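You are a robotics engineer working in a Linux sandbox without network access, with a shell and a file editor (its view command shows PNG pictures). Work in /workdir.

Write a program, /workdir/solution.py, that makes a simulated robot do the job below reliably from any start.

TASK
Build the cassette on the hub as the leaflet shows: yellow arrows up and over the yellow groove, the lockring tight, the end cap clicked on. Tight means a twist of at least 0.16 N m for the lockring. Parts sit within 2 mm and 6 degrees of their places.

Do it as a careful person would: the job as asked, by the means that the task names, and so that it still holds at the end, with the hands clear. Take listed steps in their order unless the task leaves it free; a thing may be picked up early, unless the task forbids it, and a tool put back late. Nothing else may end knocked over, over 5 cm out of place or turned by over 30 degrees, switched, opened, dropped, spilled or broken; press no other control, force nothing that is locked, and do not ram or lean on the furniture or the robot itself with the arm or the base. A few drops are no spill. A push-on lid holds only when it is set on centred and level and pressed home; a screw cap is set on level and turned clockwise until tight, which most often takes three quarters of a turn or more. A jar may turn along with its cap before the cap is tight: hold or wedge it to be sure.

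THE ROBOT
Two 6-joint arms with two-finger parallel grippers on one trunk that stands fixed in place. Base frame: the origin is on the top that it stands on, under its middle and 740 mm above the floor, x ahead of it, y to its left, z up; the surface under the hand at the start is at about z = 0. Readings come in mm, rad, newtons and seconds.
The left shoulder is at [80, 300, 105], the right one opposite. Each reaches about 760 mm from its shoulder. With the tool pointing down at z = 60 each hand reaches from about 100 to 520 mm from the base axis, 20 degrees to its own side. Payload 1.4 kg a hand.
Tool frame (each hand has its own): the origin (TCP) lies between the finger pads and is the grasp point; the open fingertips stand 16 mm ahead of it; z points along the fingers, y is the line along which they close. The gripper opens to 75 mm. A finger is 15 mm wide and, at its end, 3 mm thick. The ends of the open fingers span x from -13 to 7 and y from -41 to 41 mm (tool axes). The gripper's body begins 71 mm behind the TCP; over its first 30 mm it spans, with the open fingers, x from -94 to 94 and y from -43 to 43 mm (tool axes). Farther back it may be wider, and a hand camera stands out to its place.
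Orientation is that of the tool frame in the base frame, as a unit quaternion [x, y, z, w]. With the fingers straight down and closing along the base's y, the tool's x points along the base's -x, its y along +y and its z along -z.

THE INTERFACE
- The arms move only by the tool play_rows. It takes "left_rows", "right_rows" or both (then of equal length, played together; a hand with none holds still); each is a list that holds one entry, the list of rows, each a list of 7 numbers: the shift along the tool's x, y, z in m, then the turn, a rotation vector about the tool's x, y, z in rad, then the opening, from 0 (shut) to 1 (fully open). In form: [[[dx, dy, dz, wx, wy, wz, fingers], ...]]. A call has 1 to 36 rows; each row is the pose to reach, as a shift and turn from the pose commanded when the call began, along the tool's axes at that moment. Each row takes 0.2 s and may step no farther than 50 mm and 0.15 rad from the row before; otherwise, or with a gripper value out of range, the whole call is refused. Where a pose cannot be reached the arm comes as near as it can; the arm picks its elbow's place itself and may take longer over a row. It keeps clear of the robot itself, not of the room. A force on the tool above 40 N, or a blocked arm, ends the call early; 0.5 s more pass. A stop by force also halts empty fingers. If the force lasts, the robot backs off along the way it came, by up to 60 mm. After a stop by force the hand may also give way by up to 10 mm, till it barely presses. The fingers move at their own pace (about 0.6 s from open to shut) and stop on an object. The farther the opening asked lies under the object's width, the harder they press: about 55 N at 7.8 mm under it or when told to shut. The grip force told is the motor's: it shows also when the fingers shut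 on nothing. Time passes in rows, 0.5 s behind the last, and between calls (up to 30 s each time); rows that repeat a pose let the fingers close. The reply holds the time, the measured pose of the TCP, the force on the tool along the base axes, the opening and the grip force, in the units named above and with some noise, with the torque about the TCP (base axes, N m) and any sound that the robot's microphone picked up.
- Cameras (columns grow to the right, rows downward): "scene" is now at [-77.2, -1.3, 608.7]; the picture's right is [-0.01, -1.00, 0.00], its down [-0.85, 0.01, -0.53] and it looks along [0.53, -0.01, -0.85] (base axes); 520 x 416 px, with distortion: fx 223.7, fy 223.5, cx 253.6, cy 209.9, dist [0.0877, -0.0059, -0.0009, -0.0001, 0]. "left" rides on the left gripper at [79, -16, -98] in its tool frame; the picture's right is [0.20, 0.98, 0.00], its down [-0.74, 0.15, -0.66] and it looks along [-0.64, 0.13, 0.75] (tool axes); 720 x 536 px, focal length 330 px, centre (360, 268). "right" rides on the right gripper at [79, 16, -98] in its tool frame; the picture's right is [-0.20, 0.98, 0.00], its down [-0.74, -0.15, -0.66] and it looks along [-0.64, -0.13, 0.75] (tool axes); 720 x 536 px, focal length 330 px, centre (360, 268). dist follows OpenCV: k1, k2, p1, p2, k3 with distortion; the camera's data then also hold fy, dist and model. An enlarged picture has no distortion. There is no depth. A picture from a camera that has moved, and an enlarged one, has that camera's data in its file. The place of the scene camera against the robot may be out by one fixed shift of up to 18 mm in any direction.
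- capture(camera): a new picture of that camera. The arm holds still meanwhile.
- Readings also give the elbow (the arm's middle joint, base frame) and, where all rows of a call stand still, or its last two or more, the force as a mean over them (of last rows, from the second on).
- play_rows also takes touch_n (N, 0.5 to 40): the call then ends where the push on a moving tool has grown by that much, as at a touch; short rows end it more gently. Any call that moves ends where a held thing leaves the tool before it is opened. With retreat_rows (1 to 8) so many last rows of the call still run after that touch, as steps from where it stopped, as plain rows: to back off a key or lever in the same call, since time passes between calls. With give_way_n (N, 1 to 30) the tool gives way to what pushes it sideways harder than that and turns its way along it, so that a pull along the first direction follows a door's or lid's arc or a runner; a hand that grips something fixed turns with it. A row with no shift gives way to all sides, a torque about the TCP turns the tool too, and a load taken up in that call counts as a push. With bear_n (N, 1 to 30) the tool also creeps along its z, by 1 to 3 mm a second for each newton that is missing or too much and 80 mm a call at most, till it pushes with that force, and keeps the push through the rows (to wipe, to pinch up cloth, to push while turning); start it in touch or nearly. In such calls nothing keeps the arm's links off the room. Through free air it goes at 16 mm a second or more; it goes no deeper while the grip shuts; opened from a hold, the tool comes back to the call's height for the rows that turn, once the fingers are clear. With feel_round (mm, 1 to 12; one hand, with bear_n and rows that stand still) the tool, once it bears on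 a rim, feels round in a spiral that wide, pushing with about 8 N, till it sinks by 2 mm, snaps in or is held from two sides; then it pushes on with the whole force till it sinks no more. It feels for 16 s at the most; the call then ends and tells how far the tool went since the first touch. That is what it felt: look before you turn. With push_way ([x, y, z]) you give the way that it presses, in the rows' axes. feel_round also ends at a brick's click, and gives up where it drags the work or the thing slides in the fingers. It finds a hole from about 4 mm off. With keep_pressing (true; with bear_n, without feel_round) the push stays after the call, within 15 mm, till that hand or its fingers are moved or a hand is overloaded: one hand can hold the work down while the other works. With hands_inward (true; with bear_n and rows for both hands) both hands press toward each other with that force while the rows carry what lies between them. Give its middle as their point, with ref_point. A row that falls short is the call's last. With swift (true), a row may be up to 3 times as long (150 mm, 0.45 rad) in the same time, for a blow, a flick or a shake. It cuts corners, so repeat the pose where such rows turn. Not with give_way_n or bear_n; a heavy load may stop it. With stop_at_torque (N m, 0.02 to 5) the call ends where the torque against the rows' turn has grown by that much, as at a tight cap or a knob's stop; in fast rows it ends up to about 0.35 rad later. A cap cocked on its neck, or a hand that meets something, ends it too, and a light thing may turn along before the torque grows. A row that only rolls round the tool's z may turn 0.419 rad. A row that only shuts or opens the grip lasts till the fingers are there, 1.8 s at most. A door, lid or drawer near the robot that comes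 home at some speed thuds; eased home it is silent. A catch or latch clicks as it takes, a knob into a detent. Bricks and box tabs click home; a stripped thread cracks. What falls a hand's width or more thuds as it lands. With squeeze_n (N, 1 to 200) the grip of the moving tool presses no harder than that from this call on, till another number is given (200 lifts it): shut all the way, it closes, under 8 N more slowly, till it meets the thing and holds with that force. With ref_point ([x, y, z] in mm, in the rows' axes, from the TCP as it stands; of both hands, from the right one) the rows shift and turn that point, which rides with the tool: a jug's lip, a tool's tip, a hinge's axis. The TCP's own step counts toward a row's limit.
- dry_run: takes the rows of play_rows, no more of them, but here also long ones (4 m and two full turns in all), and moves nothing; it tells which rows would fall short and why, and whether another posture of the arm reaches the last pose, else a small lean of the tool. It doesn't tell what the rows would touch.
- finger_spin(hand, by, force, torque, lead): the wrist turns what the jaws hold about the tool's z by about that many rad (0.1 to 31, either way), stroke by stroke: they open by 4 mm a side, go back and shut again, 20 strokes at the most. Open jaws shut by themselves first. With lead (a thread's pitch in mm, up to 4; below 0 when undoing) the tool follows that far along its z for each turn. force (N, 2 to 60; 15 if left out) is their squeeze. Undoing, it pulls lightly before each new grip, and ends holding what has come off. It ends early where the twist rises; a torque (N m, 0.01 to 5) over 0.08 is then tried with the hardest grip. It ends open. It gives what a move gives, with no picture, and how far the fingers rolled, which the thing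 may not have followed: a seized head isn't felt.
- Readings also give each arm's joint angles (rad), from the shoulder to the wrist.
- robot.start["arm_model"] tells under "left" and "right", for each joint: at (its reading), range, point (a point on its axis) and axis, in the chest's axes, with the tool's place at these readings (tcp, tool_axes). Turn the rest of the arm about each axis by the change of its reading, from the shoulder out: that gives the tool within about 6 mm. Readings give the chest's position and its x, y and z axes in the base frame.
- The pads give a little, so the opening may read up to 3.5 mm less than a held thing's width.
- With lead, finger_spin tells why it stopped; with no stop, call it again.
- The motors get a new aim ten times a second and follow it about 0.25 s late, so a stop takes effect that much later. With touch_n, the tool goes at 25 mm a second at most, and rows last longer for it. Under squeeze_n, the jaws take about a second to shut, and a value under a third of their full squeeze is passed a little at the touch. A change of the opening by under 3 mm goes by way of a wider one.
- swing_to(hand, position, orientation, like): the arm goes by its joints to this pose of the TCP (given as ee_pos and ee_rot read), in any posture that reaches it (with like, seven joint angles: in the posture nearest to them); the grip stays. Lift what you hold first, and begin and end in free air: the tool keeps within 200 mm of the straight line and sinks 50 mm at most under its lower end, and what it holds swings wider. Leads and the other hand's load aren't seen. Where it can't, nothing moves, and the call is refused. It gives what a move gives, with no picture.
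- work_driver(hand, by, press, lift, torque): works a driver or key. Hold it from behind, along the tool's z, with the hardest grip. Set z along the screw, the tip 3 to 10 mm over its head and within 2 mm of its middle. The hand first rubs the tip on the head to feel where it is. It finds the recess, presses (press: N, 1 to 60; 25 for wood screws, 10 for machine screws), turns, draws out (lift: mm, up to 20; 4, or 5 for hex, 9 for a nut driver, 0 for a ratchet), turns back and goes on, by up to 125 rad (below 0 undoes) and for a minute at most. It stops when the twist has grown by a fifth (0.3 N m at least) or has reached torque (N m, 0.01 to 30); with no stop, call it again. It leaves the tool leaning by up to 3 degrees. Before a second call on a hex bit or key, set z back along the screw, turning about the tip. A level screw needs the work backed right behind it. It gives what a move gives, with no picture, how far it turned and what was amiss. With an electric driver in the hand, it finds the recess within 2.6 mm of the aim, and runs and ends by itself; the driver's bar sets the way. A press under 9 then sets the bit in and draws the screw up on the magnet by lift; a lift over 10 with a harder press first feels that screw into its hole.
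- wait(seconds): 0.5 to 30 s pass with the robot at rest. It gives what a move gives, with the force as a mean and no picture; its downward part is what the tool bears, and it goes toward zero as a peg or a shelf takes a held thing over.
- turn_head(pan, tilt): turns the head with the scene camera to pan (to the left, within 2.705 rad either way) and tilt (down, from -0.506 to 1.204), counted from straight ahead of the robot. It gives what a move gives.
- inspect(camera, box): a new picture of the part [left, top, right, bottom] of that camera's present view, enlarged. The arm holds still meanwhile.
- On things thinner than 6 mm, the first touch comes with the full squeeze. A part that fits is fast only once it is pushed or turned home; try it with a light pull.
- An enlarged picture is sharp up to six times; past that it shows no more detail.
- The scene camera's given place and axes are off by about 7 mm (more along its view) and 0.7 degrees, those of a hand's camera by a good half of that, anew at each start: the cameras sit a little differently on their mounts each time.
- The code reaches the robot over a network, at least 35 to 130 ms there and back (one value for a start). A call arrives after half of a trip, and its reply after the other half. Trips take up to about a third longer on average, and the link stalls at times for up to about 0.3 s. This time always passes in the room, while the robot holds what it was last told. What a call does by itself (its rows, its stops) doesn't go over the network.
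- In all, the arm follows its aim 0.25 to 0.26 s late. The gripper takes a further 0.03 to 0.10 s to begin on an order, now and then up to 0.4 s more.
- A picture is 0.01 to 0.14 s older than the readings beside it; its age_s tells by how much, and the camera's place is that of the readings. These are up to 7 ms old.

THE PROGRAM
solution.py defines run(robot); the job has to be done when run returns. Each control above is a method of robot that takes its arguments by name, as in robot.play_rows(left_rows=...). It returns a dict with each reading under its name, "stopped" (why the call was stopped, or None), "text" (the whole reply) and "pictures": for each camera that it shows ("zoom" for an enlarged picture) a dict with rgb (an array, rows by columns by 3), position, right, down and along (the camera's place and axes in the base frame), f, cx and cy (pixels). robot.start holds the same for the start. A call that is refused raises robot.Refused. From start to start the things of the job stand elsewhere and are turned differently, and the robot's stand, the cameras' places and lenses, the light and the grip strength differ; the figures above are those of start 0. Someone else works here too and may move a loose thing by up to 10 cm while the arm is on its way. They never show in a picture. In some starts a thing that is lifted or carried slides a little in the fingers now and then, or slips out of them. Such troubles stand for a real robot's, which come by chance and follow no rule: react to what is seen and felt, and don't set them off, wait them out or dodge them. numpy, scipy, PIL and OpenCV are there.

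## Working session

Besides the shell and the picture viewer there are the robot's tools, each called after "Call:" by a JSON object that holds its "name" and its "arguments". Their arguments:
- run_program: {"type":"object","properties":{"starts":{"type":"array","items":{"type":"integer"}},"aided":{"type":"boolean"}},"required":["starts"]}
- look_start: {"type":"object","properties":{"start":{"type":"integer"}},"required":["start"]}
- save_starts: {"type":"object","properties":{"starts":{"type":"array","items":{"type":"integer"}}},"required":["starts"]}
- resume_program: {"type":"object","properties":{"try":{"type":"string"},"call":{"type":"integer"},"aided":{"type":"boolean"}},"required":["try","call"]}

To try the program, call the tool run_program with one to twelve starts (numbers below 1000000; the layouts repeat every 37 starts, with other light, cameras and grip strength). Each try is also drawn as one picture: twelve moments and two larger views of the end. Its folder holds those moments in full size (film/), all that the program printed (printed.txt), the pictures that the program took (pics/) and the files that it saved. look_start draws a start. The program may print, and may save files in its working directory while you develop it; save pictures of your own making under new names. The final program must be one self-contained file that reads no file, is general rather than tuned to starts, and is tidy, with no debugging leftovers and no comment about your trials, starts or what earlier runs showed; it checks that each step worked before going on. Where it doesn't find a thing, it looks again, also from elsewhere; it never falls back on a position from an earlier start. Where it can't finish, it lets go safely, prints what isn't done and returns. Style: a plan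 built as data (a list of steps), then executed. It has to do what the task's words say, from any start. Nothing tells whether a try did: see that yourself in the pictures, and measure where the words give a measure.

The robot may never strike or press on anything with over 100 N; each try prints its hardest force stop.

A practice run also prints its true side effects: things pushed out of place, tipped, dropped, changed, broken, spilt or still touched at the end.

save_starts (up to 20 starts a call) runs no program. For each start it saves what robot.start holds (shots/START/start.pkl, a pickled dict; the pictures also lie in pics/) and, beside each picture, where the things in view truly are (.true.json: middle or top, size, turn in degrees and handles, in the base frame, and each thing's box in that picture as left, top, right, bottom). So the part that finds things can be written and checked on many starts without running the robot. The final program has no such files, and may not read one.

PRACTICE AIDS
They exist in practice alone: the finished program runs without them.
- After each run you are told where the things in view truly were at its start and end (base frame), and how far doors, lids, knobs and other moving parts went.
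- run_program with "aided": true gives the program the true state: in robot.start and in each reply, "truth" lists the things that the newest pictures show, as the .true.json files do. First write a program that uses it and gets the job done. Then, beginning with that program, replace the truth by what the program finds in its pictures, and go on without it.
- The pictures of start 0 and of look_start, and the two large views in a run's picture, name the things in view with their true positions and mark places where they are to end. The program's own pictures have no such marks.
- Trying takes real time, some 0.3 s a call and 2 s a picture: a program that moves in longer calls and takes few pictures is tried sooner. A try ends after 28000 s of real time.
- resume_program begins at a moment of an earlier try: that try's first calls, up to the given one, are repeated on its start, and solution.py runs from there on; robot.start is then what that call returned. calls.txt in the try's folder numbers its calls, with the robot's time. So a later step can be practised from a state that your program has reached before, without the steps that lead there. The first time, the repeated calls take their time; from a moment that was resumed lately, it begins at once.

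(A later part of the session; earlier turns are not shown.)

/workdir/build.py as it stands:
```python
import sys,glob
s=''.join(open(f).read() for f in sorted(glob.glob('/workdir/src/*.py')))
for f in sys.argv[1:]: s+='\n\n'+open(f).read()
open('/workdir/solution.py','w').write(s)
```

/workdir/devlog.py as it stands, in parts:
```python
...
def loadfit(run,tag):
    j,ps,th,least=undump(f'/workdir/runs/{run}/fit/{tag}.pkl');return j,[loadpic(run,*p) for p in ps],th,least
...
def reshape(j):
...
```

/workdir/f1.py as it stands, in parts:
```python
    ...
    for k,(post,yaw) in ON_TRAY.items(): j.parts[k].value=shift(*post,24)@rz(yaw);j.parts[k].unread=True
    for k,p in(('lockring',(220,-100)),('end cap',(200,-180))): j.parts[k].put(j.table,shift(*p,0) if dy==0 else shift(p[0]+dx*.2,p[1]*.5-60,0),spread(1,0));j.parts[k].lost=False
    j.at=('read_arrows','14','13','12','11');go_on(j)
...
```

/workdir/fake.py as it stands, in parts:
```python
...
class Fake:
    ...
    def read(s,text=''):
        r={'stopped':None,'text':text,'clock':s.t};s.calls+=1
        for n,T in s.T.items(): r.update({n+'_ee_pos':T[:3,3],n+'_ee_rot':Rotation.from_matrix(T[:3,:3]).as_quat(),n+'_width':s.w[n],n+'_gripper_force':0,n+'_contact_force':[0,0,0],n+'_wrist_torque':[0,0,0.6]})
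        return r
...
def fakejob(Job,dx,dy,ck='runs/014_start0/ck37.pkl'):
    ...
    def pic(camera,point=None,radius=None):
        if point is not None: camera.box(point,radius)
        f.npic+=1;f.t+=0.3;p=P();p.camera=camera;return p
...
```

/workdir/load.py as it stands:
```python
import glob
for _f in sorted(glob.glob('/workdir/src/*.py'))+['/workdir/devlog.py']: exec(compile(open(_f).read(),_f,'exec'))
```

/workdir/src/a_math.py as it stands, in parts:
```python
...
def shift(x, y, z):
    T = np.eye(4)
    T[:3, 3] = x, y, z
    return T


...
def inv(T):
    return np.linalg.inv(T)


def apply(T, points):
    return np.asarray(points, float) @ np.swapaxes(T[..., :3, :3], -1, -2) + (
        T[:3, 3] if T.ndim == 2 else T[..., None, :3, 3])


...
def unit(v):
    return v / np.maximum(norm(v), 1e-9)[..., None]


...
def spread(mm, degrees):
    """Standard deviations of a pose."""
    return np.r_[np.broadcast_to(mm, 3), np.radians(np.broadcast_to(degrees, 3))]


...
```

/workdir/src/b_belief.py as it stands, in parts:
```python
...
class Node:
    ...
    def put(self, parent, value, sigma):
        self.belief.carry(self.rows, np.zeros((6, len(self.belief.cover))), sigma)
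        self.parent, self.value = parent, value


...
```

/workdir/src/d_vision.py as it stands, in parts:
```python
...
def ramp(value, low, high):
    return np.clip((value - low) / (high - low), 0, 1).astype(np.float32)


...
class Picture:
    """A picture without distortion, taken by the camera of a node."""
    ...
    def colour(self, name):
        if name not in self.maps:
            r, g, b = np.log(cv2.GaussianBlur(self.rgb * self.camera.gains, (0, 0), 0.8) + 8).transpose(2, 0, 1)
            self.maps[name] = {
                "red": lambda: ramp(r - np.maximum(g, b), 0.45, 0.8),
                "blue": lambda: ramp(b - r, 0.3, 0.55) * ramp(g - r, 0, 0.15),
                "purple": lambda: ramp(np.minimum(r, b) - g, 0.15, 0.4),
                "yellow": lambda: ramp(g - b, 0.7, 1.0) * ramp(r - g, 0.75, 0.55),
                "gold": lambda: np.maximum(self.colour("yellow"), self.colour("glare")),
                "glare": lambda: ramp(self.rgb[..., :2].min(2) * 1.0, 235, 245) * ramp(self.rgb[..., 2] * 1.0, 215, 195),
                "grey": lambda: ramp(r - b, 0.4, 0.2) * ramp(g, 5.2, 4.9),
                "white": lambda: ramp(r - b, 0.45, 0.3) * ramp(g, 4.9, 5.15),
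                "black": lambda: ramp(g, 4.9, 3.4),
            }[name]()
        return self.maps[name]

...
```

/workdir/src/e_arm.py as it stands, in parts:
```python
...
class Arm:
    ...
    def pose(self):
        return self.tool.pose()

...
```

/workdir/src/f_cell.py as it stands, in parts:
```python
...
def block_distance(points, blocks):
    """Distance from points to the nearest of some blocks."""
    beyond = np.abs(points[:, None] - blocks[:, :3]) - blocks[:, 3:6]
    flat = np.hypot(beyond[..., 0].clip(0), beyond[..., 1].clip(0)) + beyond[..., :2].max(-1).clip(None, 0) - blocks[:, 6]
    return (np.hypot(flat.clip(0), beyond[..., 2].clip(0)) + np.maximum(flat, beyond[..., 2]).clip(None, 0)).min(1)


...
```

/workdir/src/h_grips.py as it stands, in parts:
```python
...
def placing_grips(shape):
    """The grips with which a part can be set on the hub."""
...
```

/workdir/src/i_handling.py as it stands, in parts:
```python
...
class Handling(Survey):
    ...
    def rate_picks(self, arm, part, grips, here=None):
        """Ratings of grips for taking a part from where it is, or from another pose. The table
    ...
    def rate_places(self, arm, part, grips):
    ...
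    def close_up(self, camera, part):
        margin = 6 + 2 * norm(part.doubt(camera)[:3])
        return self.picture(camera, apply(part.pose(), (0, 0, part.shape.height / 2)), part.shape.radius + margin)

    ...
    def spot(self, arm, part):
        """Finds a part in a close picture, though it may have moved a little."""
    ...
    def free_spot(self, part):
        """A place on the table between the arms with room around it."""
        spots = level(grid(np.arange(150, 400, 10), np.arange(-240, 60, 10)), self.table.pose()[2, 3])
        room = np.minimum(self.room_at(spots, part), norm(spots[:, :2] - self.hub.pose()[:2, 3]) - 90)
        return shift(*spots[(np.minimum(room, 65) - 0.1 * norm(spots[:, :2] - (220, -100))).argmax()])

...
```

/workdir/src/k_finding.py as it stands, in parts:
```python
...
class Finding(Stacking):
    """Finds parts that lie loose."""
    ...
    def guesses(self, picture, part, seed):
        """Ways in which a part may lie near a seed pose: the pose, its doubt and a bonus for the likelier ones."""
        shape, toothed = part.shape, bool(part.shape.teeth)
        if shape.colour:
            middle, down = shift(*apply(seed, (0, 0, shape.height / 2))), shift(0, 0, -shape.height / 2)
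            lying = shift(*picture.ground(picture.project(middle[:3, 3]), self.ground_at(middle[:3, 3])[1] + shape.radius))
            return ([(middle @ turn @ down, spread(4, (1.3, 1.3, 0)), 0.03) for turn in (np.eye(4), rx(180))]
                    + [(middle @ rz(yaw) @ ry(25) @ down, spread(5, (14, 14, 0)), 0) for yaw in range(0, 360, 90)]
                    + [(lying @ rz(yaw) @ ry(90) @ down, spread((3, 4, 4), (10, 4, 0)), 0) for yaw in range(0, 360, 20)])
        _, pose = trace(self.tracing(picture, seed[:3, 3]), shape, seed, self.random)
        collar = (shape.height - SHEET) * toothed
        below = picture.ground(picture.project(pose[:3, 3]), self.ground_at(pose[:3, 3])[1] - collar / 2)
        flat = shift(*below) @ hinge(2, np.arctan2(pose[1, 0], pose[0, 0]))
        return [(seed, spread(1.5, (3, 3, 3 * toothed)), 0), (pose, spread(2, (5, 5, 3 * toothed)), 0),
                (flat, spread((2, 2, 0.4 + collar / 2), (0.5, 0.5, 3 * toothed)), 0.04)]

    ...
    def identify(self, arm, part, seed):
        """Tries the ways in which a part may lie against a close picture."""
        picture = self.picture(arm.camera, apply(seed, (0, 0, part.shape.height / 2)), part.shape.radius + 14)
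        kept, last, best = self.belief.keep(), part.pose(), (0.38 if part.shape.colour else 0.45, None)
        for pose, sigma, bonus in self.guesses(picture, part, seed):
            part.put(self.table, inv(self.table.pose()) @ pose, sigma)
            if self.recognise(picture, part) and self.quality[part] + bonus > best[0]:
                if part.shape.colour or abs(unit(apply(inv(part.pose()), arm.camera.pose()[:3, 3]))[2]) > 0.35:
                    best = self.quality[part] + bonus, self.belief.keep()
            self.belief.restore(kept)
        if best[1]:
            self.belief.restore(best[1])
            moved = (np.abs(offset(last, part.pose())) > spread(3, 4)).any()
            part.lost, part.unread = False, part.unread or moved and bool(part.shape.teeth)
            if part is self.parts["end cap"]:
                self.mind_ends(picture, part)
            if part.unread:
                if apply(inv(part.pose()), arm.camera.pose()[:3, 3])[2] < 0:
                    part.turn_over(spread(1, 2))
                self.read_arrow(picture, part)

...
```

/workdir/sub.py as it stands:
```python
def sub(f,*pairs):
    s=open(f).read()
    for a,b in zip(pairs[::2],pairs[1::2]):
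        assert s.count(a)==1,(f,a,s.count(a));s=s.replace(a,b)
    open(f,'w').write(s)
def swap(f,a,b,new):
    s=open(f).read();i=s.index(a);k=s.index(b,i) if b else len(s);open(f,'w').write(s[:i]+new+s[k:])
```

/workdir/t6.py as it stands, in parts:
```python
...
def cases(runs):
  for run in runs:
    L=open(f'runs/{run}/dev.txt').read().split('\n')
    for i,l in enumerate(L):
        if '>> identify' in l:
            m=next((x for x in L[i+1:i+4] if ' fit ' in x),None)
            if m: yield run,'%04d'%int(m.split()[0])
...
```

```bash
cd /workdir; cat > /tmp/e.py <<'E'
exec(open('sub.py').read())
sub('src/d_vision.py','''                "gold": lambda: np.maximum(self.colour("yellow"), self.colour("glare")),
                "glare": lambda: ramp(self.rgb[..., :2].min(2) * 1.0, 235, 245) * ramp(self.rgb[..., 2] * 1.0, 215, 195),
''','''                "gold": lambda: np.maximum(self.colour("yellow"), ramp(glare, 220, 232) * ramp(glare - self.rgb[..., 2], 30, 50)),
''','''            self.maps[name] = {
''','''            glare = self.rgb[..., :2].min(2).astype(np.float32)
            self.maps[name] = {
''')
sub('src/i_handling.py','(0, 0, part.shape.height / 2)), part.shape.radius + margin)','(0, 0, part.shape.height / 2)), max(part.shape.radius + margin, 28))')
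sub('src/k_finding.py','part.shape.radius + 14)','max(part.shape.radius + 14, 34))','(1.3, 1.3, 0)), 0.03)','(1.3, 1.3, 0)), 0.1)')
sub('f1.py',"shift(p[0]+dx*.2,p[1]*.5-60,0)","shift(p[0]+40,-p[1]*.4,0)")
E
python /tmp/e.py; cat > t10.py <<'E'
# identify() offline on all cap and lockring views of some runs
exec(open('t6.py').read().split("if __name__")[0])
Finding.identify=_identify
for run,tag in cases(sys.argv[2:]):
    j,pics,th,least=loadfit(run,tag);j.__class__=Job;part=th[0];p=pics[0]
    if not part.name.startswith(sys.argv[1]): continue
    for t in j.things: t.lost=getattr(t,'lost',False)
    if part.name=='end cap' and int(run[:3])<30:
        s=0.69;d=dict(p.data);d['rgb']=cv2.resize(p.rgb,None,fx=s,fy=s,interpolation=cv2.INTER_AREA);d['f']*=s;d['cx']*=s;d['cy']*=s;n=p.n;p=Picture(d,p.camera);p.n=n
    reshape(j);j.picture=lambda *a:p;part.lost=True;qs=[]
    arm=next(a for a in j.arms if a.camera is p.camera)
    def rec(pic,pt,r=j.recognise): ok=r(pic,pt);qs.append(j.quality[pt]*(1 if ok else -1));return ok
    j.recognise=rec
    def mg(pic,pt,m=j.mind_ends):
        z=pt.pose()[:3,2];c=abs(unit(apply(inv(pt.pose()),pic.camera.pose()[:3,3]))[2]);m(pic,pt);print('cos %.2f'%c,'FLIP' if z@pt.pose()[:3,2]<0 else '',end=' ')
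    j.mind_ends=mg
    j.identify(arm,part,shift(*part.pose()[:3,3]))
    print(run,tag,'up%.2f dn%.2f tilt%.2f side%.2f'%(qs[0],qs[1],max(qs[2:6]),max(qs[6:24])),'lost' if part.lost else (part.pose()[:3,3].round(1),part.pose()[:3,2]),flush=True)
E
(python t10.py lock 019_start16 019_start20 019_start21 019_start9 029_start57 029_start58 027_start53 029_start43 > /tmp/l.txt 2>&1; python f1.py 5 6 >> /tmp/l.txt 2>&1 ) & timeout 560 python t10.py end 029_start43 029_start57 029_start84 029_start49 027_start47 027_start51 027_start67 019_start14 019_start30 019_start10; wait; cat /tmp/l.txt
```

```text
cos 0.98  029_start43 0058 up0.59 dn0.39 tilt0.60 side-0.14 (array([ 320.8, -789.4,    1. ]), array([ 0.02, -0.  ,  1.  ]))
cos 0.80 FLIP 029_start43 1136 up0.45 dn0.42 tilt0.40 side0.40 (array([ 153.2, -100.5,   16.4]), array([ 0.01,  0.  , -1.  ]))
cos 0.94  029_start57 0053 up0.65 dn0.45 tilt0.53 side-0.11 (array([455.5,  49. ,   1.8]), array([-0., -0.,  1.]))
cos 0.85  029_start57 0734 up0.57 dn0.50 tilt0.56 side-0.11 (array([415.5, -37.6,  -0.4]), array([ 0.  , -0.02,  1.  ]))
cos 0.96  029_start57 0740 up0.55 dn0.50 tilt0.62 side-0.11 (array([415.2, -37.4,  -1.4]), array([-0.01,  0.01,  1.  ]))
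cos 1.00  029_start57 0746 up0.60 dn0.47 tilt0.61 side-0.11 (array([415.7, -37.4,  -2.3]), array([-0., -0.,  1.]))
cos 0.98  029_start57 0760 up0.57 dn0.55 tilt0.62 side-0.13 (array([415.4, -37.1,  -1.8]), array([0.01, 0.01, 1.  ]))
cos 0.93  029_start57 0765 up0.52 dn0.50 tilt0.52 side-0.14 (array([414.9, -37. ,  -1.5]), array([-0.01,  0.01,  1.  ]))
cos 1.00  029_start57 0771 up0.57 dn0.53 tilt0.62 side-0.14 (array([414.4, -37.4,  -2.5]), array([ 0.04, -0.01,  1.  ]))
cos 0.97  029_start57 0785 up0.56 dn0.54 tilt0.64 side-0.11 (array([415.2, -37.3,  -1.7]), array([-0.  ,  0.01,  1.  ]))
cos 0.47 FLIP 029_start84 0074 up-0.24 dn-0.27 tilt-0.25 side0.83 (array([442.6, 212.7,  10.6]), array([ 1.  , -0.07, -0.03]))
cos 0.98 FLIP 029_start84 0853 up0.51 dn0.60 tilt0.66 side-0.00 (array([359.8, -34.2, 141.7]), array([-0.02,  0.01,  1.  ]))
cos 0.96  029_start84 0856 up0.54 dn0.59 tilt0.69 side-0.00 (array([358.6, -33.2, 142.8]), array([ 0.03, -0.01,  1.  ]))
cos 0.95  029_start49 0054 up0.65 dn0.48 tilt0.58 side-0.13 (array([ 360.6, -161.2,    1.2]), array([0.01, 0.01, 1.  ]))
cos 0.00  027_start47 0070 up-0.20 dn-0.22 tilt-0.17 side0.64 (array([442.3, 215. ,  11.1]), array([ 1.  , -0.05, -0.01]))
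cos 0.09  027_start47 0821 up-0.16 dn-0.19 tilt-0.17 side0.47 (array([446.2, 207.7,  13.9]), array([ 0.06,  0.99, -0.11]))
cos 0.28  027_start47 0824 up-0.17 dn-0.17 tilt-0.18 side0.49 (array([441.5, 213.7,   6.3]), array([ 1.  , -0.05, -0.04]))
cos 0.22 FLIP 027_start47 0827 up-0.20 dn-0.17 tilt-0.14 side0.58 (array([441.3, 214. ,   4.6]), array([ 1.  , -0.04, -0.03]))
cos 0.35 FLIP 027_start47 0830 up-0.18 dn-0.18 tilt-0.15 side0.44 (array([441.9, 214.3,   5.2]), array([ 1.  , -0.05, -0.03]))
cos 0.77  027_start51 0074 up0.42 dn0.47 tilt0.43 side0.42 (array([254.7,  33.7,  15.8]), array([ 0.01,  0.01, -1.  ]))
cos 0.74  027_start67 0053 up-0.26 dn-0.28 tilt-0.19 side0.65 (array([305.6, -31.8,  11.7]), array([-0.99, -0.12, -0.01]))
cos 0.84  019_start14 0051 up0.47 dn0.54 tilt0.36 side-0.14 (array([253.7,  32.1,  17.3]), array([ 0.01,  0.01, -1.  ]))
cos 0.74  019_start30 0051 up0.44 dn-0.24 tilt0.44 side0.64 (array([304.9, -32.4,  12.4]), array([-0.99, -0.12,  0.  ]))
cos 0.28  019_start10 0051 up-0.19 dn-0.16 tilt-0.15 side0.52 (array([444. , 215.3,   9.8]), array([ 1.  , -0.05, -0.02]))
019_start16 0046 up-0.17 dn-0.13 tilt0.53 side-0.09 (array([ 417.2, -215.4,   14.6]), array([0.44, 0.02, 0.9 ]))
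019_start20 0046 up-0.14 dn-0.14 tilt0.50 side-0.07 (array([ 478.3, -284.8,    2.8]), array([0.47, 0.01, 0.89]))
019_start21 0046 up-0.23 dn-0.18 tilt0.60 side-0.09 (array([301. ,  37.8,   6.4]), array([-0.27,  0.17,  0.95]))
019_start9 0045 up0.59 dn-0.33 tilt0.59 side-0.06 (array([201.4,   9.3,   2.1]), array([-0.01, -0.  ,  1.  ]))
029_start57 0047 up-0.15 dn-0.12 tilt0.47 side-0.05 (array([ 477.4, -283.7,    7.5]), array([0.46, 0.01, 0.89]))
029_start58 0047 up-0.20 dn-0.14 tilt0.52 side-0.08 (array([301.8,  37.2,   7.4]), array([-0.28,  0.17,  0.95]))
027_start53 0048 up-0.17 dn-0.12 tilt0.53 side-0.07 (array([ 417.1, -212.7,   13.6]), array([0.44, 0.02, 0.9 ]))
029_start43 0048 up-0.21 dn-0.15 tilt0.58 side-0.05 (array([ 445.4, -516.1,    8. ]), array([0.32, 0.  , 0.95]))
  slow route left 3.0
  slow route left 4.5
278 screw_on the lockring is out of reach thread_on/pick_up/stand_up
  slow route right 4.1
280 screw_on 'P' object has no attribute 'colour' lies_on_hub/find/examine/candidates/blobs
  File "/workdir/src/k_finding.py", line 57, in candidates
    return self.blobs(picture, part) if part.shape.colour else self.rings(picture, part)
           ~~~~~~~~~~^^^^^^^^^^^^^^^
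  File "/workdir/src/k_finding.py", line 22, in blobs
    mask = cv2.morphologyEx((picture.colour(shape.colour) > 0.5).astype(np.uint8), cv2.MORPH_CLOSE, np.ones((3, 3)))
                             ^^^^^^^^^^^^^^
AttributeError: 'P' object has no attribute 'colour'

282 screw_on 'P' object has no attribute 'colour' lies_on_hub/find/examine/candidates/blobs
  File "/workdir/src/k_finding.py", line 57, in candidates
    return self.blobs(picture, part) if part.shape.colour else self.rings(picture, part)
           ~~~~~~~~~~^^^^^^^^^^^^^^^
  File "/workdir/src/k_finding.py", line 22, in blobs
    mask = cv2.morphologyEx((picture.colour(shape.colour) > 0.5).astype(np.uint8), cv2.MORPH_CLOSE, np.ones((3, 3)))
                             ^^^^^^^^^^^^^^
AttributeError: 'P' object has no attribute 'colour'

283 screw_on 'P' object has no attribute 'colour' lies_on_hub/find/examine/candidates/blobs
  File "/workdir/src/k_finding.py", line 57, in candidates
    return self.blobs(picture, part) if part.shape.colour else self.rings(picture, part)
           ~~~~~~~~~~^^^^^^^^^^^^^^^
  File "/workdir/src/k_finding.py", line 22, in blobs
    mask = cv2.morphologyEx((picture.colour(shape.colour) > 0.5).astype(np.uint8), cv2.MORPH_CLOSE, np.ones((3, 3)))
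                             ^^^^^^^^^^^^^^
AttributeError: 'P' object has no attribute 'colour'

284 screw_on 'P' object has no attribute 'colour' lies_on_hub/find/examine/candidates/blobs
  File "/workdir/src/k_finding.py", line 57, in candidates
    return self.blobs(picture, part) if part.shape.colour else self.rings(picture, part)
           ~~~~~~~~~~^^^^^^^^^^^^^^^
  File "/workdir/src/k_finding.py", line 22, in blobs
    mask = cv2.morphologyEx((picture.colour(shape.colour) > 0.5).astype(np.uint8), cv2.MORPH_CLOSE, np.ones((3, 3)))
                             ^^^^^^^^^^^^^^
AttributeError: 'P' object has no attribute 'colour'

GAVE UP ('screw_on', 'lockring')
-100 -350 ('screw_on', 'lockring') sim 705 calls 284 pics 208 real 60
  slow route left 2.7
  slow route right 7.2
  slow route left 2.7
  slow route right 10.1
  slow route left 2.1
  slow route right 3.3
282 screw_on the lockring is out of reach thread_on/pick_up/stand_up
284 screw_on 'P' object has no attribute 'colour' lies_on_hub/find/examine/candidates/blobs
  File "/workdir/src/k_finding.py", line 57, in candidates
    return self.blobs(picture, part) if part.shape.colour else self.rings(picture, part)
           ~~~~~~~~~~^^^^^^^^^^^^^^^
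  File "/workdir/src/k_finding.py", line 22, in blobs
    mask = cv2.morphologyEx((picture.colour(shape.colour) > 0.5).astype(np.uint8), cv2.MORPH_CLOSE, np.ones((3, 3)))
                             ^^^^^^^^^^^^^^
AttributeError: 'P' object has no attribute 'colour'

285 screw_on 'P' object has no attribute 'colour' lies_on_hub/find/examine/candidates/blobs
  File "/workdir/src/k_finding.py", line 57, in candidates
    return self.blobs(picture, part) if part.shape.colour else self.rings(picture, part)
           ~~~~~~~~~~^^^^^^^^^^^^^^^
  File "/workdir/src/k_finding.py", line 22, in blobs
    mask = cv2.morphologyEx((picture.colour(shape.colour) > 0.5).astype(np.uint8), cv2.MORPH_CLOSE, np.ones((3, 3)))
                             ^^^^^^^^^^^^^^
AttributeError: 'P' object has no attribute 'colour'

286 screw_on 'P' object has no attribute 'colour' lies_on_hub/find/examine/candidates/blobs
  File "/workdir/src/k_finding.py", line 57, in candidates
    return self.blobs(picture, part) if part.shape.colour else self.rings(picture, part)
           ~~~~~~~~~~^^^^^^^^^^^^^^^
  File "/workdir/src/k_finding.py", line 22, in blobs
    mask = cv2.morphologyEx((picture.colour(shape.colour) > 0.5).astype(np.uint8), cv2.MORPH_CLOSE, np.ones((3, 3)))
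                             ^^^^^^^^^^^^^^
AttributeError: 'P' object has no attribute 'colour'

287 screw_on 'P' object has no attribute 'colour' lies_on_hub/find/examine/candidates/blobs
  File "/workdir/src/k_finding.py", line 57, in candidates
    return self.blobs(picture, part) if part.shape.colour else self.rings(picture, part)
           ~~~~~~~~~~^^^^^^^^^^^^^^^
  File "/workdir/src/k_finding.py", line 22, in blobs
    mask = cv2.morphologyEx((picture.colour(shape.colour) > 0.5).astype(np.uint8), cv2.MORPH_CLOSE, np.ones((3, 3)))
                             ^^^^^^^^^^^^^^
AttributeError: 'P' object has no attribute 'colour'

GAVE UP ('screw_on', 'lockring')
-150 -350 ('screw_on', 'lockring') sim 730 calls 287 pics 211 real 71
```

```bash
cd /workdir; cat > /tmp/d.py <<'E'
exec(open('fake.py').read())
j,f=fakejob(Job,-100,-350)
part=j.parts['lockring'];part.put(j.table,shift(260,40,0),spread(1,0));part.lost=False
g=placing_grips(part.shape);spot=j.free_spot(part);print(spot[:3,3],j.table.pose()[:3,3])
for a in j.arms: print(a.name,'pick',j.rate_picks(a,part,g).max(),'spot',j.rate_picks(a,part,g,spot).max(),'place',j.rate_places(a,part,g).max())
for t in j.things:
    if t.shape.bulk: 
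        d=block_distance(apply(inv(t.pose()),np.array([[260,40,10.]])),np.array(t.shape.bulk))
        if d<100: print(t.name,d)
E
python /tmp/d.py; grep -n "for k,p in" f1.py
```

```text
[390.   -70.     1.29] [-0.   -0.    1.29]
right pick -inf spot 1.4252172484094874 place 1.50663322054642
left pick -inf spot 1.3514039615731226 place -inf
rack [89.61]
next work place [-8.84]
lockring [-3.2]
18:    for k,p in(('lockring',(220,-100)),('end cap',(200,-180))): j.parts[k].put(j.table,shift(*p,0) if dy==0 else shift(p[0]+40,-p[1]*.4,0),spread(1,0));j.parts[k].lost=False
```

```bash
cd /workdir; sed -i 's/shift(p\[0\]+40,-p\[1\]\*.4,0)/j.free_spot(j.parts[k])/' f1.py; (python f1.py 5 2 > /tmp/a.txt 2>&1 &  python f1.py 6 4 > /tmp/b.txt 2>&1; wait); cat /tmp/a.txt /tmp/b.txt | cut -c1-250 | head -40
```

```text
  slow route left 2.2
  slow route left 2.6
-100 -350 ('stand_clear',) sim 858 calls 354 pics 238 real 38
  slow route left 2.0
0 -300 ('stand_clear',) sim 881 calls 363 pics 252 real 40
  slow route right 5.5
  slow route right 8.8
  slow route right 3.4
-150 -350 ('stand_clear',) sim 882 calls 360 pics 241 real 63
  slow route right 4.1
-50 -350 ('stand_clear',) sim 906 calls 368 pics 252 real 43
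```

```bash
cd /workdir; python build.py devlog.py; cp -r src old/src_030
```

```text
(no output)
```

Call:
{"name": "run_program", "arguments": {"starts": [96,45,52,50,68,78]}}

```text
start 96: the program ran to its end; ended at 1473 s after 944 calls; force stops 0; side effects: none; picture: runs/030_start96/film.png
truly, at the start (base frame, mm): twenty-five tooth sprocket middle [287.0, -107.0, 61.0], turned 90.0 degrees; cassette spacer middle [156.0, -560.0, 25.0], turned -90.0 degrees; twenty-three tooth sprocket middle [288.0, -222.0, 57.0], turned 90.0 degrees; cassette spacer middle [156.0, -700.0, 25.0], turned -90.0 degrees; twenty-one tooth sprocket middle [233.0, -222.0, 53.0], turned 90.0 degrees; nineteen tooth sprocket middle [178.0, -107.0, 49.0], turned 90.0 degrees; cassette spacer middle [228.0, -630.0, 25.0], turned -90.0 degrees; seventeen tooth sprocket middle [233.0, -107.0, 44.0], turned 90.0 degrees; fifteen tooth sprocket middle [178.0, -222.0, 40.0], turned 90.0 degrees; cassette spacer middle [300.0, -630.0, 25.0], turned -90.0 degrees; fourteen tooth sprocket middle [228.0, -560.0, 25.0], turned -122.0 degrees; cassette spacer middle [300.0, -700.0, 25.0], turned -90.0 degrees; thirteen tooth sprocket middle [156.0, -490.0, 25.0], turned -99.0 degrees; twelve tooth sprocket middle [228.0, -700.0, 26.0], turned -76.0 degrees; eleven tooth sprocket middle [156.0, -630.0, 26.0], turned -53.0 degrees; lockring middle [324.0, -407.0, 6.0], turned 32.0 degrees
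truly, at the end (base frame, mm): twenty-five tooth sprocket middle [248.0, -380.0, 107.0], turned -90.0 degrees; twenty-three tooth sprocket middle [248.0, -380.0, 111.0], turned -90.0 degrees; twenty-one tooth sprocket middle [248.0, -380.0, 115.0], turned -90.0 degrees; nineteen tooth sprocket middle [248.0, -380.0, 119.0], turned -90.0 degrees; seventeen tooth sprocket middle [248.0, -380.0, 123.0], turned -90.0 degrees; fifteen tooth sprocket middle [248.0, -380.0, 126.0], turned -90.0 degrees; fourteen tooth sprocket middle [248.0, -380.0, 130.0], turned -90.0 degrees; thirteen tooth sprocket middle [248.0, -380.0, 134.0], turned -90.0 degrees; twelve tooth sprocket middle [248.0, -380.0, 137.0], turned -90.0 degrees; eleven tooth sprocket middle [248.0, -380.0, 141.0], turned -90.0 degrees; lockring middle [248.0, -380.0, 145.0], turned -171.0 degrees; axle end cap middle [248.0, -380.0, 153.0], turned 95.0 degrees; inner cage plate middle [293.0, 465.0, 22.0], turned -90.0 degrees; leaflet middle [510.0, -345.0, 133.0], turned -91.0 degrees; dust shield middle [176.0, 152.0, 21.0], turned -90.0 degrees; leaflet middle [532.0, 280.0, 133.0], turned -90.0 degrees
The cassette is built.
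real 3108 clock 1472.8

start 45: the program ran to its end; ended at 1508 s after 941 calls; force stops 0; side effects: none; picture: runs/030_start45/film.png
truly, at the start (base frame, mm): twenty-five tooth sprocket middle [387.0, -7.0, 61.0], turned 90.0 degrees; cassette spacer middle [256.0, -460.0, 25.0], turned -90.0 degrees; twenty-three tooth sprocket middle [388.0, -122.0, 57.0], turned 90.0 degrees; cassette spacer middle [256.0, -600.0, 25.0], turned -90.0 degrees; twenty-one tooth sprocket middle [333.0, -122.0, 53.0], turned 90.0 degrees; cassette spacer middle [328.0, -390.0, 25.0], turned -90.0 degrees; nineteen tooth sprocket middle [278.0, -7.0, 49.0], turned 90.0 degrees; cassette spacer middle [328.0, -530.0, 25.0], turned -90.0 degrees; seventeen tooth sprocket middle [333.0, -7.0, 44.0], turned 90.0 degrees; cassette spacer middle [400.0, -390.0, 25.0], turned -90.0 degrees; fifteen tooth sprocket middle [278.0, -122.0, 40.0], turned 90.0 degrees; cassette spacer middle [400.0, -530.0, 25.0], turned -90.0 degrees; fourteen tooth sprocket middle [328.0, -460.0, 25.0], turned -122.0 degrees; cassette spacer middle [400.0, -600.0, 25.0], turned -90.0 degrees; thirteen tooth sprocket middle [256.0, -390.0, 25.0], turned -99.0 degrees; twelve tooth sprocket middle [328.0, -600.0, 26.0], turned -76.0 degrees
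truly, at the end (base frame, mm): twenty-five tooth sprocket middle [348.0, -280.0, 107.0], turned -90.0 degrees; twenty-three tooth sprocket middle [348.0, -280.0, 111.0], turned -89.0 degrees; twenty-one tooth sprocket middle [348.0, -280.0, 115.0], turned -90.0 degrees; nineteen tooth sprocket middle [348.0, -280.0, 119.0], turned -90.0 degrees; seventeen tooth sprocket middle [348.0, -280.0, 123.0], turned -90.0 degrees; fifteen tooth sprocket middle [348.0, -280.0, 127.0], turned -90.0 degrees; fourteen tooth sprocket middle [348.0, -280.0, 130.0], turned -90.0 degrees; thirteen tooth sprocket middle [348.0, -280.0, 134.0], turned -90.0 degrees; twelve tooth sprocket middle [348.0, -280.0, 137.0], turned -90.0 degrees; eleven tooth sprocket middle [348.0, -280.0, 141.0], turned -90.0 degrees; lockring middle [348.0, -280.0, 145.0], turned -153.0 degrees; axle end cap middle [348.0, -280.0, 153.0], turned 11.0 degrees; dust shield middle [276.0, 252.0, 21.0], turned -90.0 degrees; pulley bush middle [310.0, 235.0, 23.0], turned -90.0 degrees; dust shield middle [276.0, 214.0, 21.0], turned -90.0 degrees; inner cage plate middle [393.0, 565.0, 22.0], turned -90.0 degrees
The cassette is built.
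real 3197 clock 1508.0

start 52: the program ran to its end; ended at 1438 s after 947 calls; force stops 0; side effects: none; picture: runs/030_start52/film.png
truly, at the start (base frame, mm): twenty-five tooth sprocket middle [387.0, -107.0, 61.0], turned 90.0 degrees; cassette spacer middle [256.0, -560.0, 25.0], turned -90.0 degrees; twenty-three tooth sprocket middle [388.0, -222.0, 57.0], turned 90.0 degrees; cassette spacer middle [256.0, -700.0, 25.0], turned -90.0 degrees; twenty-one tooth sprocket middle [333.0, -222.0, 53.0], turned 90.0 degrees; cassette spacer middle [328.0, -490.0, 25.0], turned -90.0 degrees; nineteen tooth sprocket middle [278.0, -107.0, 49.0], turned 90.0 degrees; cassette spacer middle [328.0, -630.0, 25.0], turned -90.0 degrees; seventeen tooth sprocket middle [333.0, -107.0, 44.0], turned 90.0 degrees; cassette spacer middle [400.0, -490.0, 25.0], turned -90.0 degrees; fifteen tooth sprocket middle [278.0, -222.0, 40.0], turned 90.0 degrees; cassette spacer middle [400.0, -630.0, 25.0], turned -90.0 degrees; fourteen tooth sprocket middle [328.0, -560.0, 25.0], turned -122.0 degrees; cassette spacer middle [400.0, -700.0, 25.0], turned -90.0 degrees; thirteen tooth sprocket middle [256.0, -490.0, 25.0], turned -99.0 degrees; twelve tooth sprocket middle [328.0, -700.0, 26.0], turned -76.0 degrees
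truly, at the end (base frame, mm): twenty-five tooth sprocket middle [348.0, -380.0, 107.0], turned -90.0 degrees; twenty-three tooth sprocket middle [348.0, -380.0, 111.0], turned -90.0 degrees; twenty-one tooth sprocket middle [348.0, -380.0, 115.0], turned -91.0 degrees; nineteen tooth sprocket middle [348.0, -380.0, 119.0], turned -90.0 degrees; seventeen tooth sprocket middle [348.0, -380.0, 123.0], turned -90.0 degrees; fifteen tooth sprocket middle [348.0, -380.0, 126.0], turned -90.0 degrees; fourteen tooth sprocket middle [348.0, -380.0, 130.0], turned -90.0 degrees; cassette spacer middle [348.0, -380.0, 132.0], turned -90.0 degrees; thirteen tooth sprocket middle [348.0, -380.0, 134.0], turned -90.0 degrees; twelve tooth sprocket middle [348.0, -380.0, 137.0], turned -90.0 degrees; eleven tooth sprocket middle [348.0, -380.0, 141.0], turned -90.0 degrees; lockring middle [348.0, -380.0, 145.0], turned 17.0 degrees; axle end cap middle [348.0, -380.0, 153.0], turned -151.0 degrees; outer cage plate middle [301.0, 463.0, 27.0], turned -90.0 degrees; inner cage plate middle [393.0, 465.0, 22.0], turned -90.0 degrees; dust shield middle [276.0, 152.0, 21.0], turned -90.0 degrees
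735 screw_on the controller broke the call off; the robot may have moved stroke/stroke/play/play/call/f/call/_answer
           ~~~~~~~~~~~~^^
Refused: the controller broke the call off; the robot may have moved

739 recover the lockring is not where it was put_aside/set_down/go/travel/follow/play/play
742 screw_on the lockring is not where it was thread_on/pick_up/stand_up/take/grasp/spot
The cassette is built.
real 3950 clock 1438.3

start 50: the program ran to its end; ended at 1336 s after 836 calls; force stops 0; side effects: none; picture: runs/030_start50/film.png
truly, at the start (base frame, mm): twenty-five tooth sprocket middle [387.0, 243.0, 61.0], turned 90.0 degrees; cassette spacer middle [256.0, -210.0, 25.0], turned -90.0 degrees; twenty-three tooth sprocket middle [388.0, 128.0, 57.0], turned 90.0 degrees; cassette spacer middle [256.0, -350.0, 25.0], turned -90.0 degrees; twenty-one tooth sprocket middle [333.0, 128.0, 53.0], turned 90.0 degrees; cassette spacer middle [328.0, -140.0, 25.0], turned -90.0 degrees; nineteen tooth sprocket middle [278.0, 243.0, 49.0], turned 90.0 degrees; cassette spacer middle [328.0, -280.0, 25.0], turned -90.0 degrees; seventeen tooth sprocket middle [333.0, 243.0, 44.0], turned 90.0 degrees; cassette spacer middle [400.0, -140.0, 25.0], turned -90.0 degrees; fifteen tooth sprocket middle [278.0, 128.0, 40.0], turned 90.0 degrees; cassette spacer middle [400.0, -280.0, 25.0], turned -90.0 degrees; fourteen tooth sprocket middle [328.0, -210.0, 25.0], turned -122.0 degrees; cassette spacer middle [400.0, -350.0, 25.0], turned -90.0 degrees; thirteen tooth sprocket middle [256.0, -140.0, 25.0], turned -99.0 degrees; twelve tooth sprocket middle [328.0, -350.0, 26.0], turned -76.0 degrees
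truly, at the end (base frame, mm): twenty-five tooth sprocket middle [348.0, -30.0, 107.0], turned -90.0 degrees; twenty-three tooth sprocket middle [348.0, -30.0, 111.0], turned -90.0 degrees; twenty-one tooth sprocket middle [348.0, -30.0, 115.0], turned -90.0 degrees; nineteen tooth sprocket middle [348.0, -30.0, 119.0], turned -90.0 degrees; seventeen tooth sprocket middle [348.0, -30.0, 123.0], turned -90.0 degrees; fifteen tooth sprocket middle [348.0, -30.0, 126.0], turned -90.0 degrees; fourteen tooth sprocket middle [348.0, -30.0, 130.0], turned -90.0 degrees; thirteen tooth sprocket middle [348.0, -30.0, 134.0], turned -90.0 degrees; twelve tooth sprocket middle [348.0, -30.0, 137.0], turned -90.0 degrees; eleven tooth sprocket middle [348.0, -30.0, 141.0], turned -90.0 degrees; lockring middle [348.0, -30.0, 145.0], turned 135.0 degrees; axle end cap middle [348.0, -30.0, 153.0], turned 107.0 degrees; hex driver middle [418.0, 397.0, 76.0], turned -90.0 degrees; dust shield middle [276.0, 426.0, 21.0], turned -90.0 degrees; dust shield middle [276.0, 388.0, 21.0], turned -90.0 degrees; dust shield middle [276.0, 464.0, 21.0], turned -90.0 degrees
The cassette is built.
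real 2636 clock 1335.6

start 68: the program ran to its end; ended at 1279 s after 832 calls; force stops 0; side effects: none; picture: runs/030_start68/film.png
truly, at the start (base frame, mm): twenty-five tooth sprocket middle [387.0, 243.0, 61.0], turned 90.0 degrees; cassette spacer middle [256.0, -210.0, 25.0], turned -90.0 degrees; twenty-three tooth sprocket middle [388.0, 128.0, 57.0], turned 90.0 degrees; cassette spacer middle [256.0, -350.0, 25.0], turned -90.0 degrees; twenty-one tooth sprocket middle [333.0, 128.0, 53.0], turned 90.0 degrees; cassette spacer middle [328.0, -140.0, 25.0], turned -90.0 degrees; nineteen tooth sprocket middle [278.0, 243.0, 49.0], turned 90.0 degrees; cassette spacer middle [328.0, -280.0, 25.0], turned -90.0 degrees; seventeen tooth sprocket middle [333.0, 243.0, 44.0], turned 90.0 degrees; cassette spacer middle [400.0, -140.0, 25.0], turned -90.0 degrees; fifteen tooth sprocket middle [278.0, 128.0, 40.0], turned 90.0 degrees; cassette spacer middle [400.0, -280.0, 25.0], turned -90.0 degrees; fourteen tooth sprocket middle [328.0, -210.0, 25.0], turned -122.0 degrees; cassette spacer middle [400.0, -350.0, 25.0], turned -90.0 degrees; thirteen tooth sprocket middle [256.0, -140.0, 25.0], turned -99.0 degrees; twelve tooth sprocket middle [328.0, -350.0, 26.0], turned -76.0 degrees
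truly, at the end (base frame, mm): twenty-five tooth sprocket middle [348.0, -30.0, 107.0], turned -90.0 degrees; twenty-three tooth sprocket middle [348.0, -30.0, 111.0], turned -90.0 degrees; twenty-one tooth sprocket middle [348.0, -30.0, 115.0], turned -90.0 degrees; nineteen tooth sprocket middle [348.0, -30.0, 119.0], turned -90.0 degrees; seventeen tooth sprocket middle [348.0, -30.0, 123.0], turned -90.0 degrees; fifteen tooth sprocket middle [348.0, -30.0, 127.0], turned -90.0 degrees; fourteen tooth sprocket middle [348.0, -30.0, 130.0], turned -90.0 degrees; thirteen tooth sprocket middle [348.0, -30.0, 134.0], turned -90.0 degrees; twelve tooth sprocket middle [348.0, -30.0, 137.0], turned -90.0 degrees; eleven tooth sprocket middle [348.0, -30.0, 141.0], turned -90.0 degrees; lockring middle [348.0, -30.0, 145.0], turned -15.0 degrees; axle end cap middle [348.0, -30.0, 153.0], turned 65.0 degrees; hex driver middle [418.0, 397.0, 76.0], turned -90.0 degrees; dust shield middle [276.0, 426.0, 21.0], turned -90.0 degrees; dust shield middle [276.0, 388.0, 21.0], turned -90.0 degrees; dust shield middle [276.0, 464.0, 21.0], turned -90.0 degrees
The cassette is built.
real 2808 clock 1278.5

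start 78: the program ran to its end; ended at 1530 s after 1000 calls; force stops 0; side effects: none; picture: runs/030_start78/film.png
truly, at the start (base frame, mm): twenty-five tooth sprocket middle [387.0, -57.0, 61.0], turned 90.0 degrees; cassette spacer middle [256.0, -510.0, 25.0], turned -90.0 degrees; twenty-three tooth sprocket middle [388.0, -172.0, 57.0], turned 90.0 degrees; cassette spacer middle [256.0, -650.0, 25.0], turned -90.0 degrees; twenty-one tooth sprocket middle [333.0, -172.0, 53.0], turned 90.0 degrees; cassette spacer middle [328.0, -440.0, 25.0], turned -90.0 degrees; nineteen tooth sprocket middle [278.0, -57.0, 49.0], turned 90.0 degrees; cassette spacer middle [328.0, -580.0, 25.0], turned -90.0 degrees; seventeen tooth sprocket middle [333.0, -57.0, 44.0], turned 90.0 degrees; cassette spacer middle [400.0, -440.0, 25.0], turned -90.0 degrees; fifteen tooth sprocket middle [278.0, -172.0, 40.0], turned 90.0 degrees; cassette spacer middle [400.0, -580.0, 25.0], turned -90.0 degrees; fourteen tooth sprocket middle [328.0, -510.0, 25.0], turned -122.0 degrees; cassette spacer middle [400.0, -650.0, 25.0], turned -90.0 degrees; thirteen tooth sprocket middle [256.0, -440.0, 25.0], turned -99.0 degrees; twelve tooth sprocket middle [328.0, -650.0, 26.0], turned -76.0 degrees
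truly, at the end (base frame, mm): twenty-five tooth sprocket middle [348.0, -330.0, 107.0], turned -90.0 degrees; twenty-three tooth sprocket middle [348.0, -330.0, 111.0], turned -89.0 degrees; twenty-one tooth sprocket middle [348.0, -330.0, 115.0], turned -90.0 degrees; nineteen tooth sprocket middle [348.0, -330.0, 119.0], turned -90.0 degrees; seventeen tooth sprocket middle [348.0, -330.0, 123.0], turned -90.0 degrees; fifteen tooth sprocket middle [348.0, -330.0, 127.0], turned -90.0 degrees; fourteen tooth sprocket middle [348.0, -330.0, 130.0], turned -90.0 degrees; cassette spacer middle [348.0, -330.0, 132.0], turned -100.0 degrees; thirteen tooth sprocket middle [348.0, -330.0, 134.0], turned -90.0 degrees; twelve tooth sprocket middle [348.0, -330.0, 137.0], turned -90.0 degrees; eleven tooth sprocket middle [348.0, -330.0, 141.0], turned -90.0 degrees; lockring middle [348.0, -330.0, 145.0], turned -110.0 degrees; axle end cap middle [348.0, -330.0, 153.0], turned 92.0 degrees; outer cage plate middle [301.0, 513.0, 27.0], turned -90.0 degrees; inner cage plate middle [393.0, 515.0, 22.0], turned -90.0 degrees; dust shield middle [276.0, 202.0, 21.0], turned -90.0 degrees
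680 mount the right arm was stopped on its way thread_on/bring/go/travel
685 mount the 12-tooth sprocket is not where it was thread_on/pick_up/fetch/take/grasp/spot
The cassette is built.
real 3237 clock 1530.3
```

```bash
cd /workdir; awk '$1>=722 && $1<=760' runs/030_start52/dev.txt | cut -c1-230 | head -90; grep -n "^73[3-6]" runs/030_start52/calls.txt | cut -c1-300
```

```text
722    play r 6 lag [ 0.02 -0.35  0.65 -0.18 -0.07  0.01] F [-4.2  3.7 -1.5] w 38.4 g 20.7  
722 >> bring right lockring t 1088.7
723    play l 6 lag [-0.12  0.57 -0.27 -0.33 -0.29  0.06] F [-2.8  3.1 -0.1] w 8.4 g 0.1  
724 fit ['leftx1.0'] OK hub q0.64 d1.6/0.1 freehub q0.45 d1.4/0.1 tray q0.69 d1.8/0.1 rack q0.73 d1.5/0.1 t0.4
725    play r 23 lag [ 0.25 -0.32 -0.34  0.32  0.02  0.09] F [ 2.4 -1.8  3.1] w 38.4 g 20.3  [-0.18  1.54 25.02 -0.15 -0.24 -0.  ]
726 fit ['rightx1.0'] OK freehub q0.47 d1.6/0.3 tray q0.66 d2.5/0.3 rack q0.70 d2.3/0.3 t0.3
728 fit ['leftx5.3', 'rightx4.6'] OK lockring q0.52 d1.6/0.1 freehub q0.44 d0.5/0.1 t0.5
728 WATCH lockring [ 0.04  2.89 24.54  0.06 -0.42 -0.  ] -> [ 0.52  3.22 25.94 -0.02 -0.59 -0.  ] dG [ 0.01 -0.04  0.98 -0.09 -0.17  0.  ]
728 >> thread right lockring t 1096.5
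729    play r 2 lag [ 0.23 -0.45  0.2  -0.4  -0.22  0.05] F [ 0.5 -1.6  0.7] w 38.4 g 20.9  [ 1.13  0.11 20.26  0.03 -0.4  -0.  ]
730    play r 3 lag [ 0.12 -0.02  0.19 -0.54 -0.24  0.17] F [ 1.6 -1.4  1.3] w 38.4 g 20.2  [ 0.64 -0.95  7.82  0.22  0.28  0.  ]
731 fit ['leftx5.5'] OK lockring q0.38 d1.0/0.2 freehub q0.32 d0.1/0.0 t0.3
731 WATCH lockring [ 0.64 -0.95  7.82  0.22  0.28  0.  ] -> [ 0.39 -0.12  7.42  0.43  0.28  0.  ] dG [-0.02  0.01 -0.01  0.04 -0.    0.  ]
732    play r 6 lag [ 0.05  0.82  0.64  0.48  0.91 -0.11] F [-4.3  2.   0. ] w 38.4 g 21.4  [-0.51 -0.29 -1.    0.11  0.37 -0.  ]
733    play l 34 lag [ 0.2  -0.03  0.11  0.31  0.11  0.09] F [-0.7  2.3  2.8] w 8.4 g 0.0  
734    play r 1 lag [0.13 0.56 0.7  0.73 1.38 0.15] F [ 0.  -0.9  3.5] w 38.4 g 20.6  [-0.44  0.28 -0.07  0.06  0.51 -0.  ]
735 TROUBLE screw_on the controller broke the call off; the robot may have moved ['stroke', 'stroke', 'play', 'play', 'call', 'f', 'call', '_answer']
735 WITHDRAW after the controller broke the call off; the robot may have moved ['perform', 'screw_on', 'stroke', 'stroke', 'play', 'play', 'call', 'f', 'call', '_answer']
735 >> withdraw t 1110.7
736    play r 4 lag [ -29.99    3.33   -6.38    9.86  -72.72 -116.69] F [  0.6  -4.  -13. ] w 38.4 g 21.0  [ 0.17 -0.53  1.1   1.65 -1.8  -0.  ]
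736 >> put_aside right t 1122.5
736 >> set_down lockring  t 1122.5
737   text: right hand out of reach, approached as far as the arm can: row 8 (row 8: joint 4 at its end (1 is at the shoulder); short by 3.0 mm and 0.052 rad)
737    play r 33 lag [ 86.8  -28.55  55.62 -46.32  12.76 -29.11] F [-0.9 -5.2 -7.7] w 38.4 g 20.5  [ -0.3   -4.58   2.4   -9.92 -17.86  -0.  ]
739 STOPPED play_rows stopped in row 6 (right hand): the held thing left the tool; the commanded pose is now the measured one
739   text: stopped in row 6 (right hand): the held thing left the tool; the commanded pose is now the measured one
739 TROUBLE recover the lockring is not where it was ['put_aside', 'set_down', 'go', 'travel', 'follow', 'play', 'play']
739 >> lies_on_hub lockring t 1127.6
739 << lies_on_hub False
739 >> stand_up lockring t 1127.6
739 >> take right lockring  t 1127.6
740    play r 10 lag [ 0.   -0.31  0.36 -0.26  0.05 -0.22] F [-0.2  0.4  0.9] w 52.5 g 0.1  
741 fit ['rightx1.0'] OK hub q0.46 d0.5/0.1 freehub q0.35 d0.5/0.1 tray q0.71 d0.4/0.1 t0.4
742 fit ['rightx4.4'] REJECTED lockring q0.12 d0.0/0.0 t0.2
742 fit ['rightx4.4'] REJECTED lockring q0.13 d0.0/0.0 t0.2
742 fit ['rightx4.4'] REJECTED lockring q0.25 d0.0/0.0 t0.3
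742 TROUBLE screw_on the lockring is not where it was ['thread_on', 'pick_up', 'stand_up', 'take', 'grasp', 'spot']
742 WITHDRAW after the lockring is not where it was ['perform', 'screw_on', 'thread_on', 'pick_up', 'stand_up', 'take', 'grasp', 'spot']
742 >> withdraw t 1131.4
742 >> lies_on_hub lockring t 1131.4
742 >> find lockring t 1131.4
742 >> examine lockring  t 1131.4
743    play r 14 lag [ 0.17 -0.29  0.58 -0.18  0.1   0.29] F [-0.5 -0.7  1.1] w 8.8 g 0.1  
744 fit ['rightx1.0'] OK hub q0.79 d0.6/0.1 freehub q0.50 d0.5/0.1 tray q0.71 d0.7/0.1 rack q0.84 d0.7/0.1 t0.4
744 >> identify right lockring  t 1136.5
745 fit ['rightx3.3'] REJECTED lockring q0.25 d0.0/0.0 t0.3
745 fit ['rightx3.3'] REJECTED lockring q0.21 d0.0/0.0 t0.2
745 fit ['rightx3.3'] REJECTED lockring q0.23 d0.0/0.0 t0.3
745 fit ['rightx3.3'] REJECTED lockring q0.22 d0.0/0.0 t0.3
745 fit ['rightx3.3'] REJECTED lockring q0.18 d0.0/0.0 t0.3
745 fit ['rightx3.3'] REJECTED lockring q0.23 d0.0/0.0 t0.3
745 fit ['rightx3.3'] REJECTED  t0.0
745 fit ['rightx3.3'] REJECTED  t0.0
745 fit ['rightx3.3'] REJECTED  t0.0
745 fit ['rightx3.3'] REJECTED  t0.0
745 fit ['rightx3.3'] REJECTED  t0.0
745 fit ['rightx3.3'] REJECTED  t0.0
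745 fit ['rightx3.3'] REJECTED  t0.0
745 fit ['rightx3.3'] REJECTED  t0.0
745 fit ['rightx3.3'] REJECTED  t0.0
745 fit ['rightx3.3'] REJECTED  t0.0
745 fit ['rightx3.3'] REJECTED  t0.0
745 fit ['rightx3.3'] REJECTED  t0.0
745 fit ['rightx3.3'] REJECTED  t0.0
745 fit ['rightx3.3'] REJECTED  t0.0
745 fit ['rightx3.3'] REJECTED  t0.0
745 fit ['rightx3.3'] REJECTED  t0.0
745 fit ['rightx3.3'] REJECTED  t0.0
745 fit ['rightx3.3'] REJECTED  t0.0
745 IDENT lockring seed [ 357.49 -366.48  184.49] lost
745 >> identify right lockring  t 1136.5
746 fit ['rightx4.4'] OK lockring q0.65 d0.2/0.3 t0.2
746 fit ['rightx4.4'] OK lockring q0.35 d0.2/0.3 t0.2
746 fit ['rightx4.4'] OK lockring q0.54 d2.1/23.0 t0.3
746 fit ['rightx4.4'] OK lockring q0.50 d2.0/19.1 t0.3
746 fit ['rightx4.4'] OK lockring q0.49 d1.2/13.0 t0.3
746 fit ['rightx4.4'] OK lockring q0.50 d2.1/23.1 t0.3
746 fit ['rightx4.4'] REJECTED  t0.0
746 fit ['rightx4.4'] REJECTED  t0.0
746 fit ['rightx4.4'] REJECTED  t0.0
746 fit ['rightx4.4'] REJECTED  t0.0
746 fit ['rightx4.4'] REJECTED  t0.0
746 fit ['rightx4.4'] REJECTED  t0.0
746 fit ['rightx4.4'] REJECTED  t0.0
746 fit ['rightx4.4'] REJECTED  t0.0
746 fit ['rightx4.4'] REJECTED  t0.0
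746 fit ['rightx4.4'] REJECTED  t0.0
746 fit ['rightx4.4'] REJECTED  t0.0
746 fit ['rightx4.4'] REJECTED  t0.0
746 fit ['rightx4.4'] REJECTED  t0.0
733:733 1109.9 s play_rows
734:734 1110.7 s play_rows
735:735 1122.5 s play_rows
736:736 1125.0 s play_rows
```

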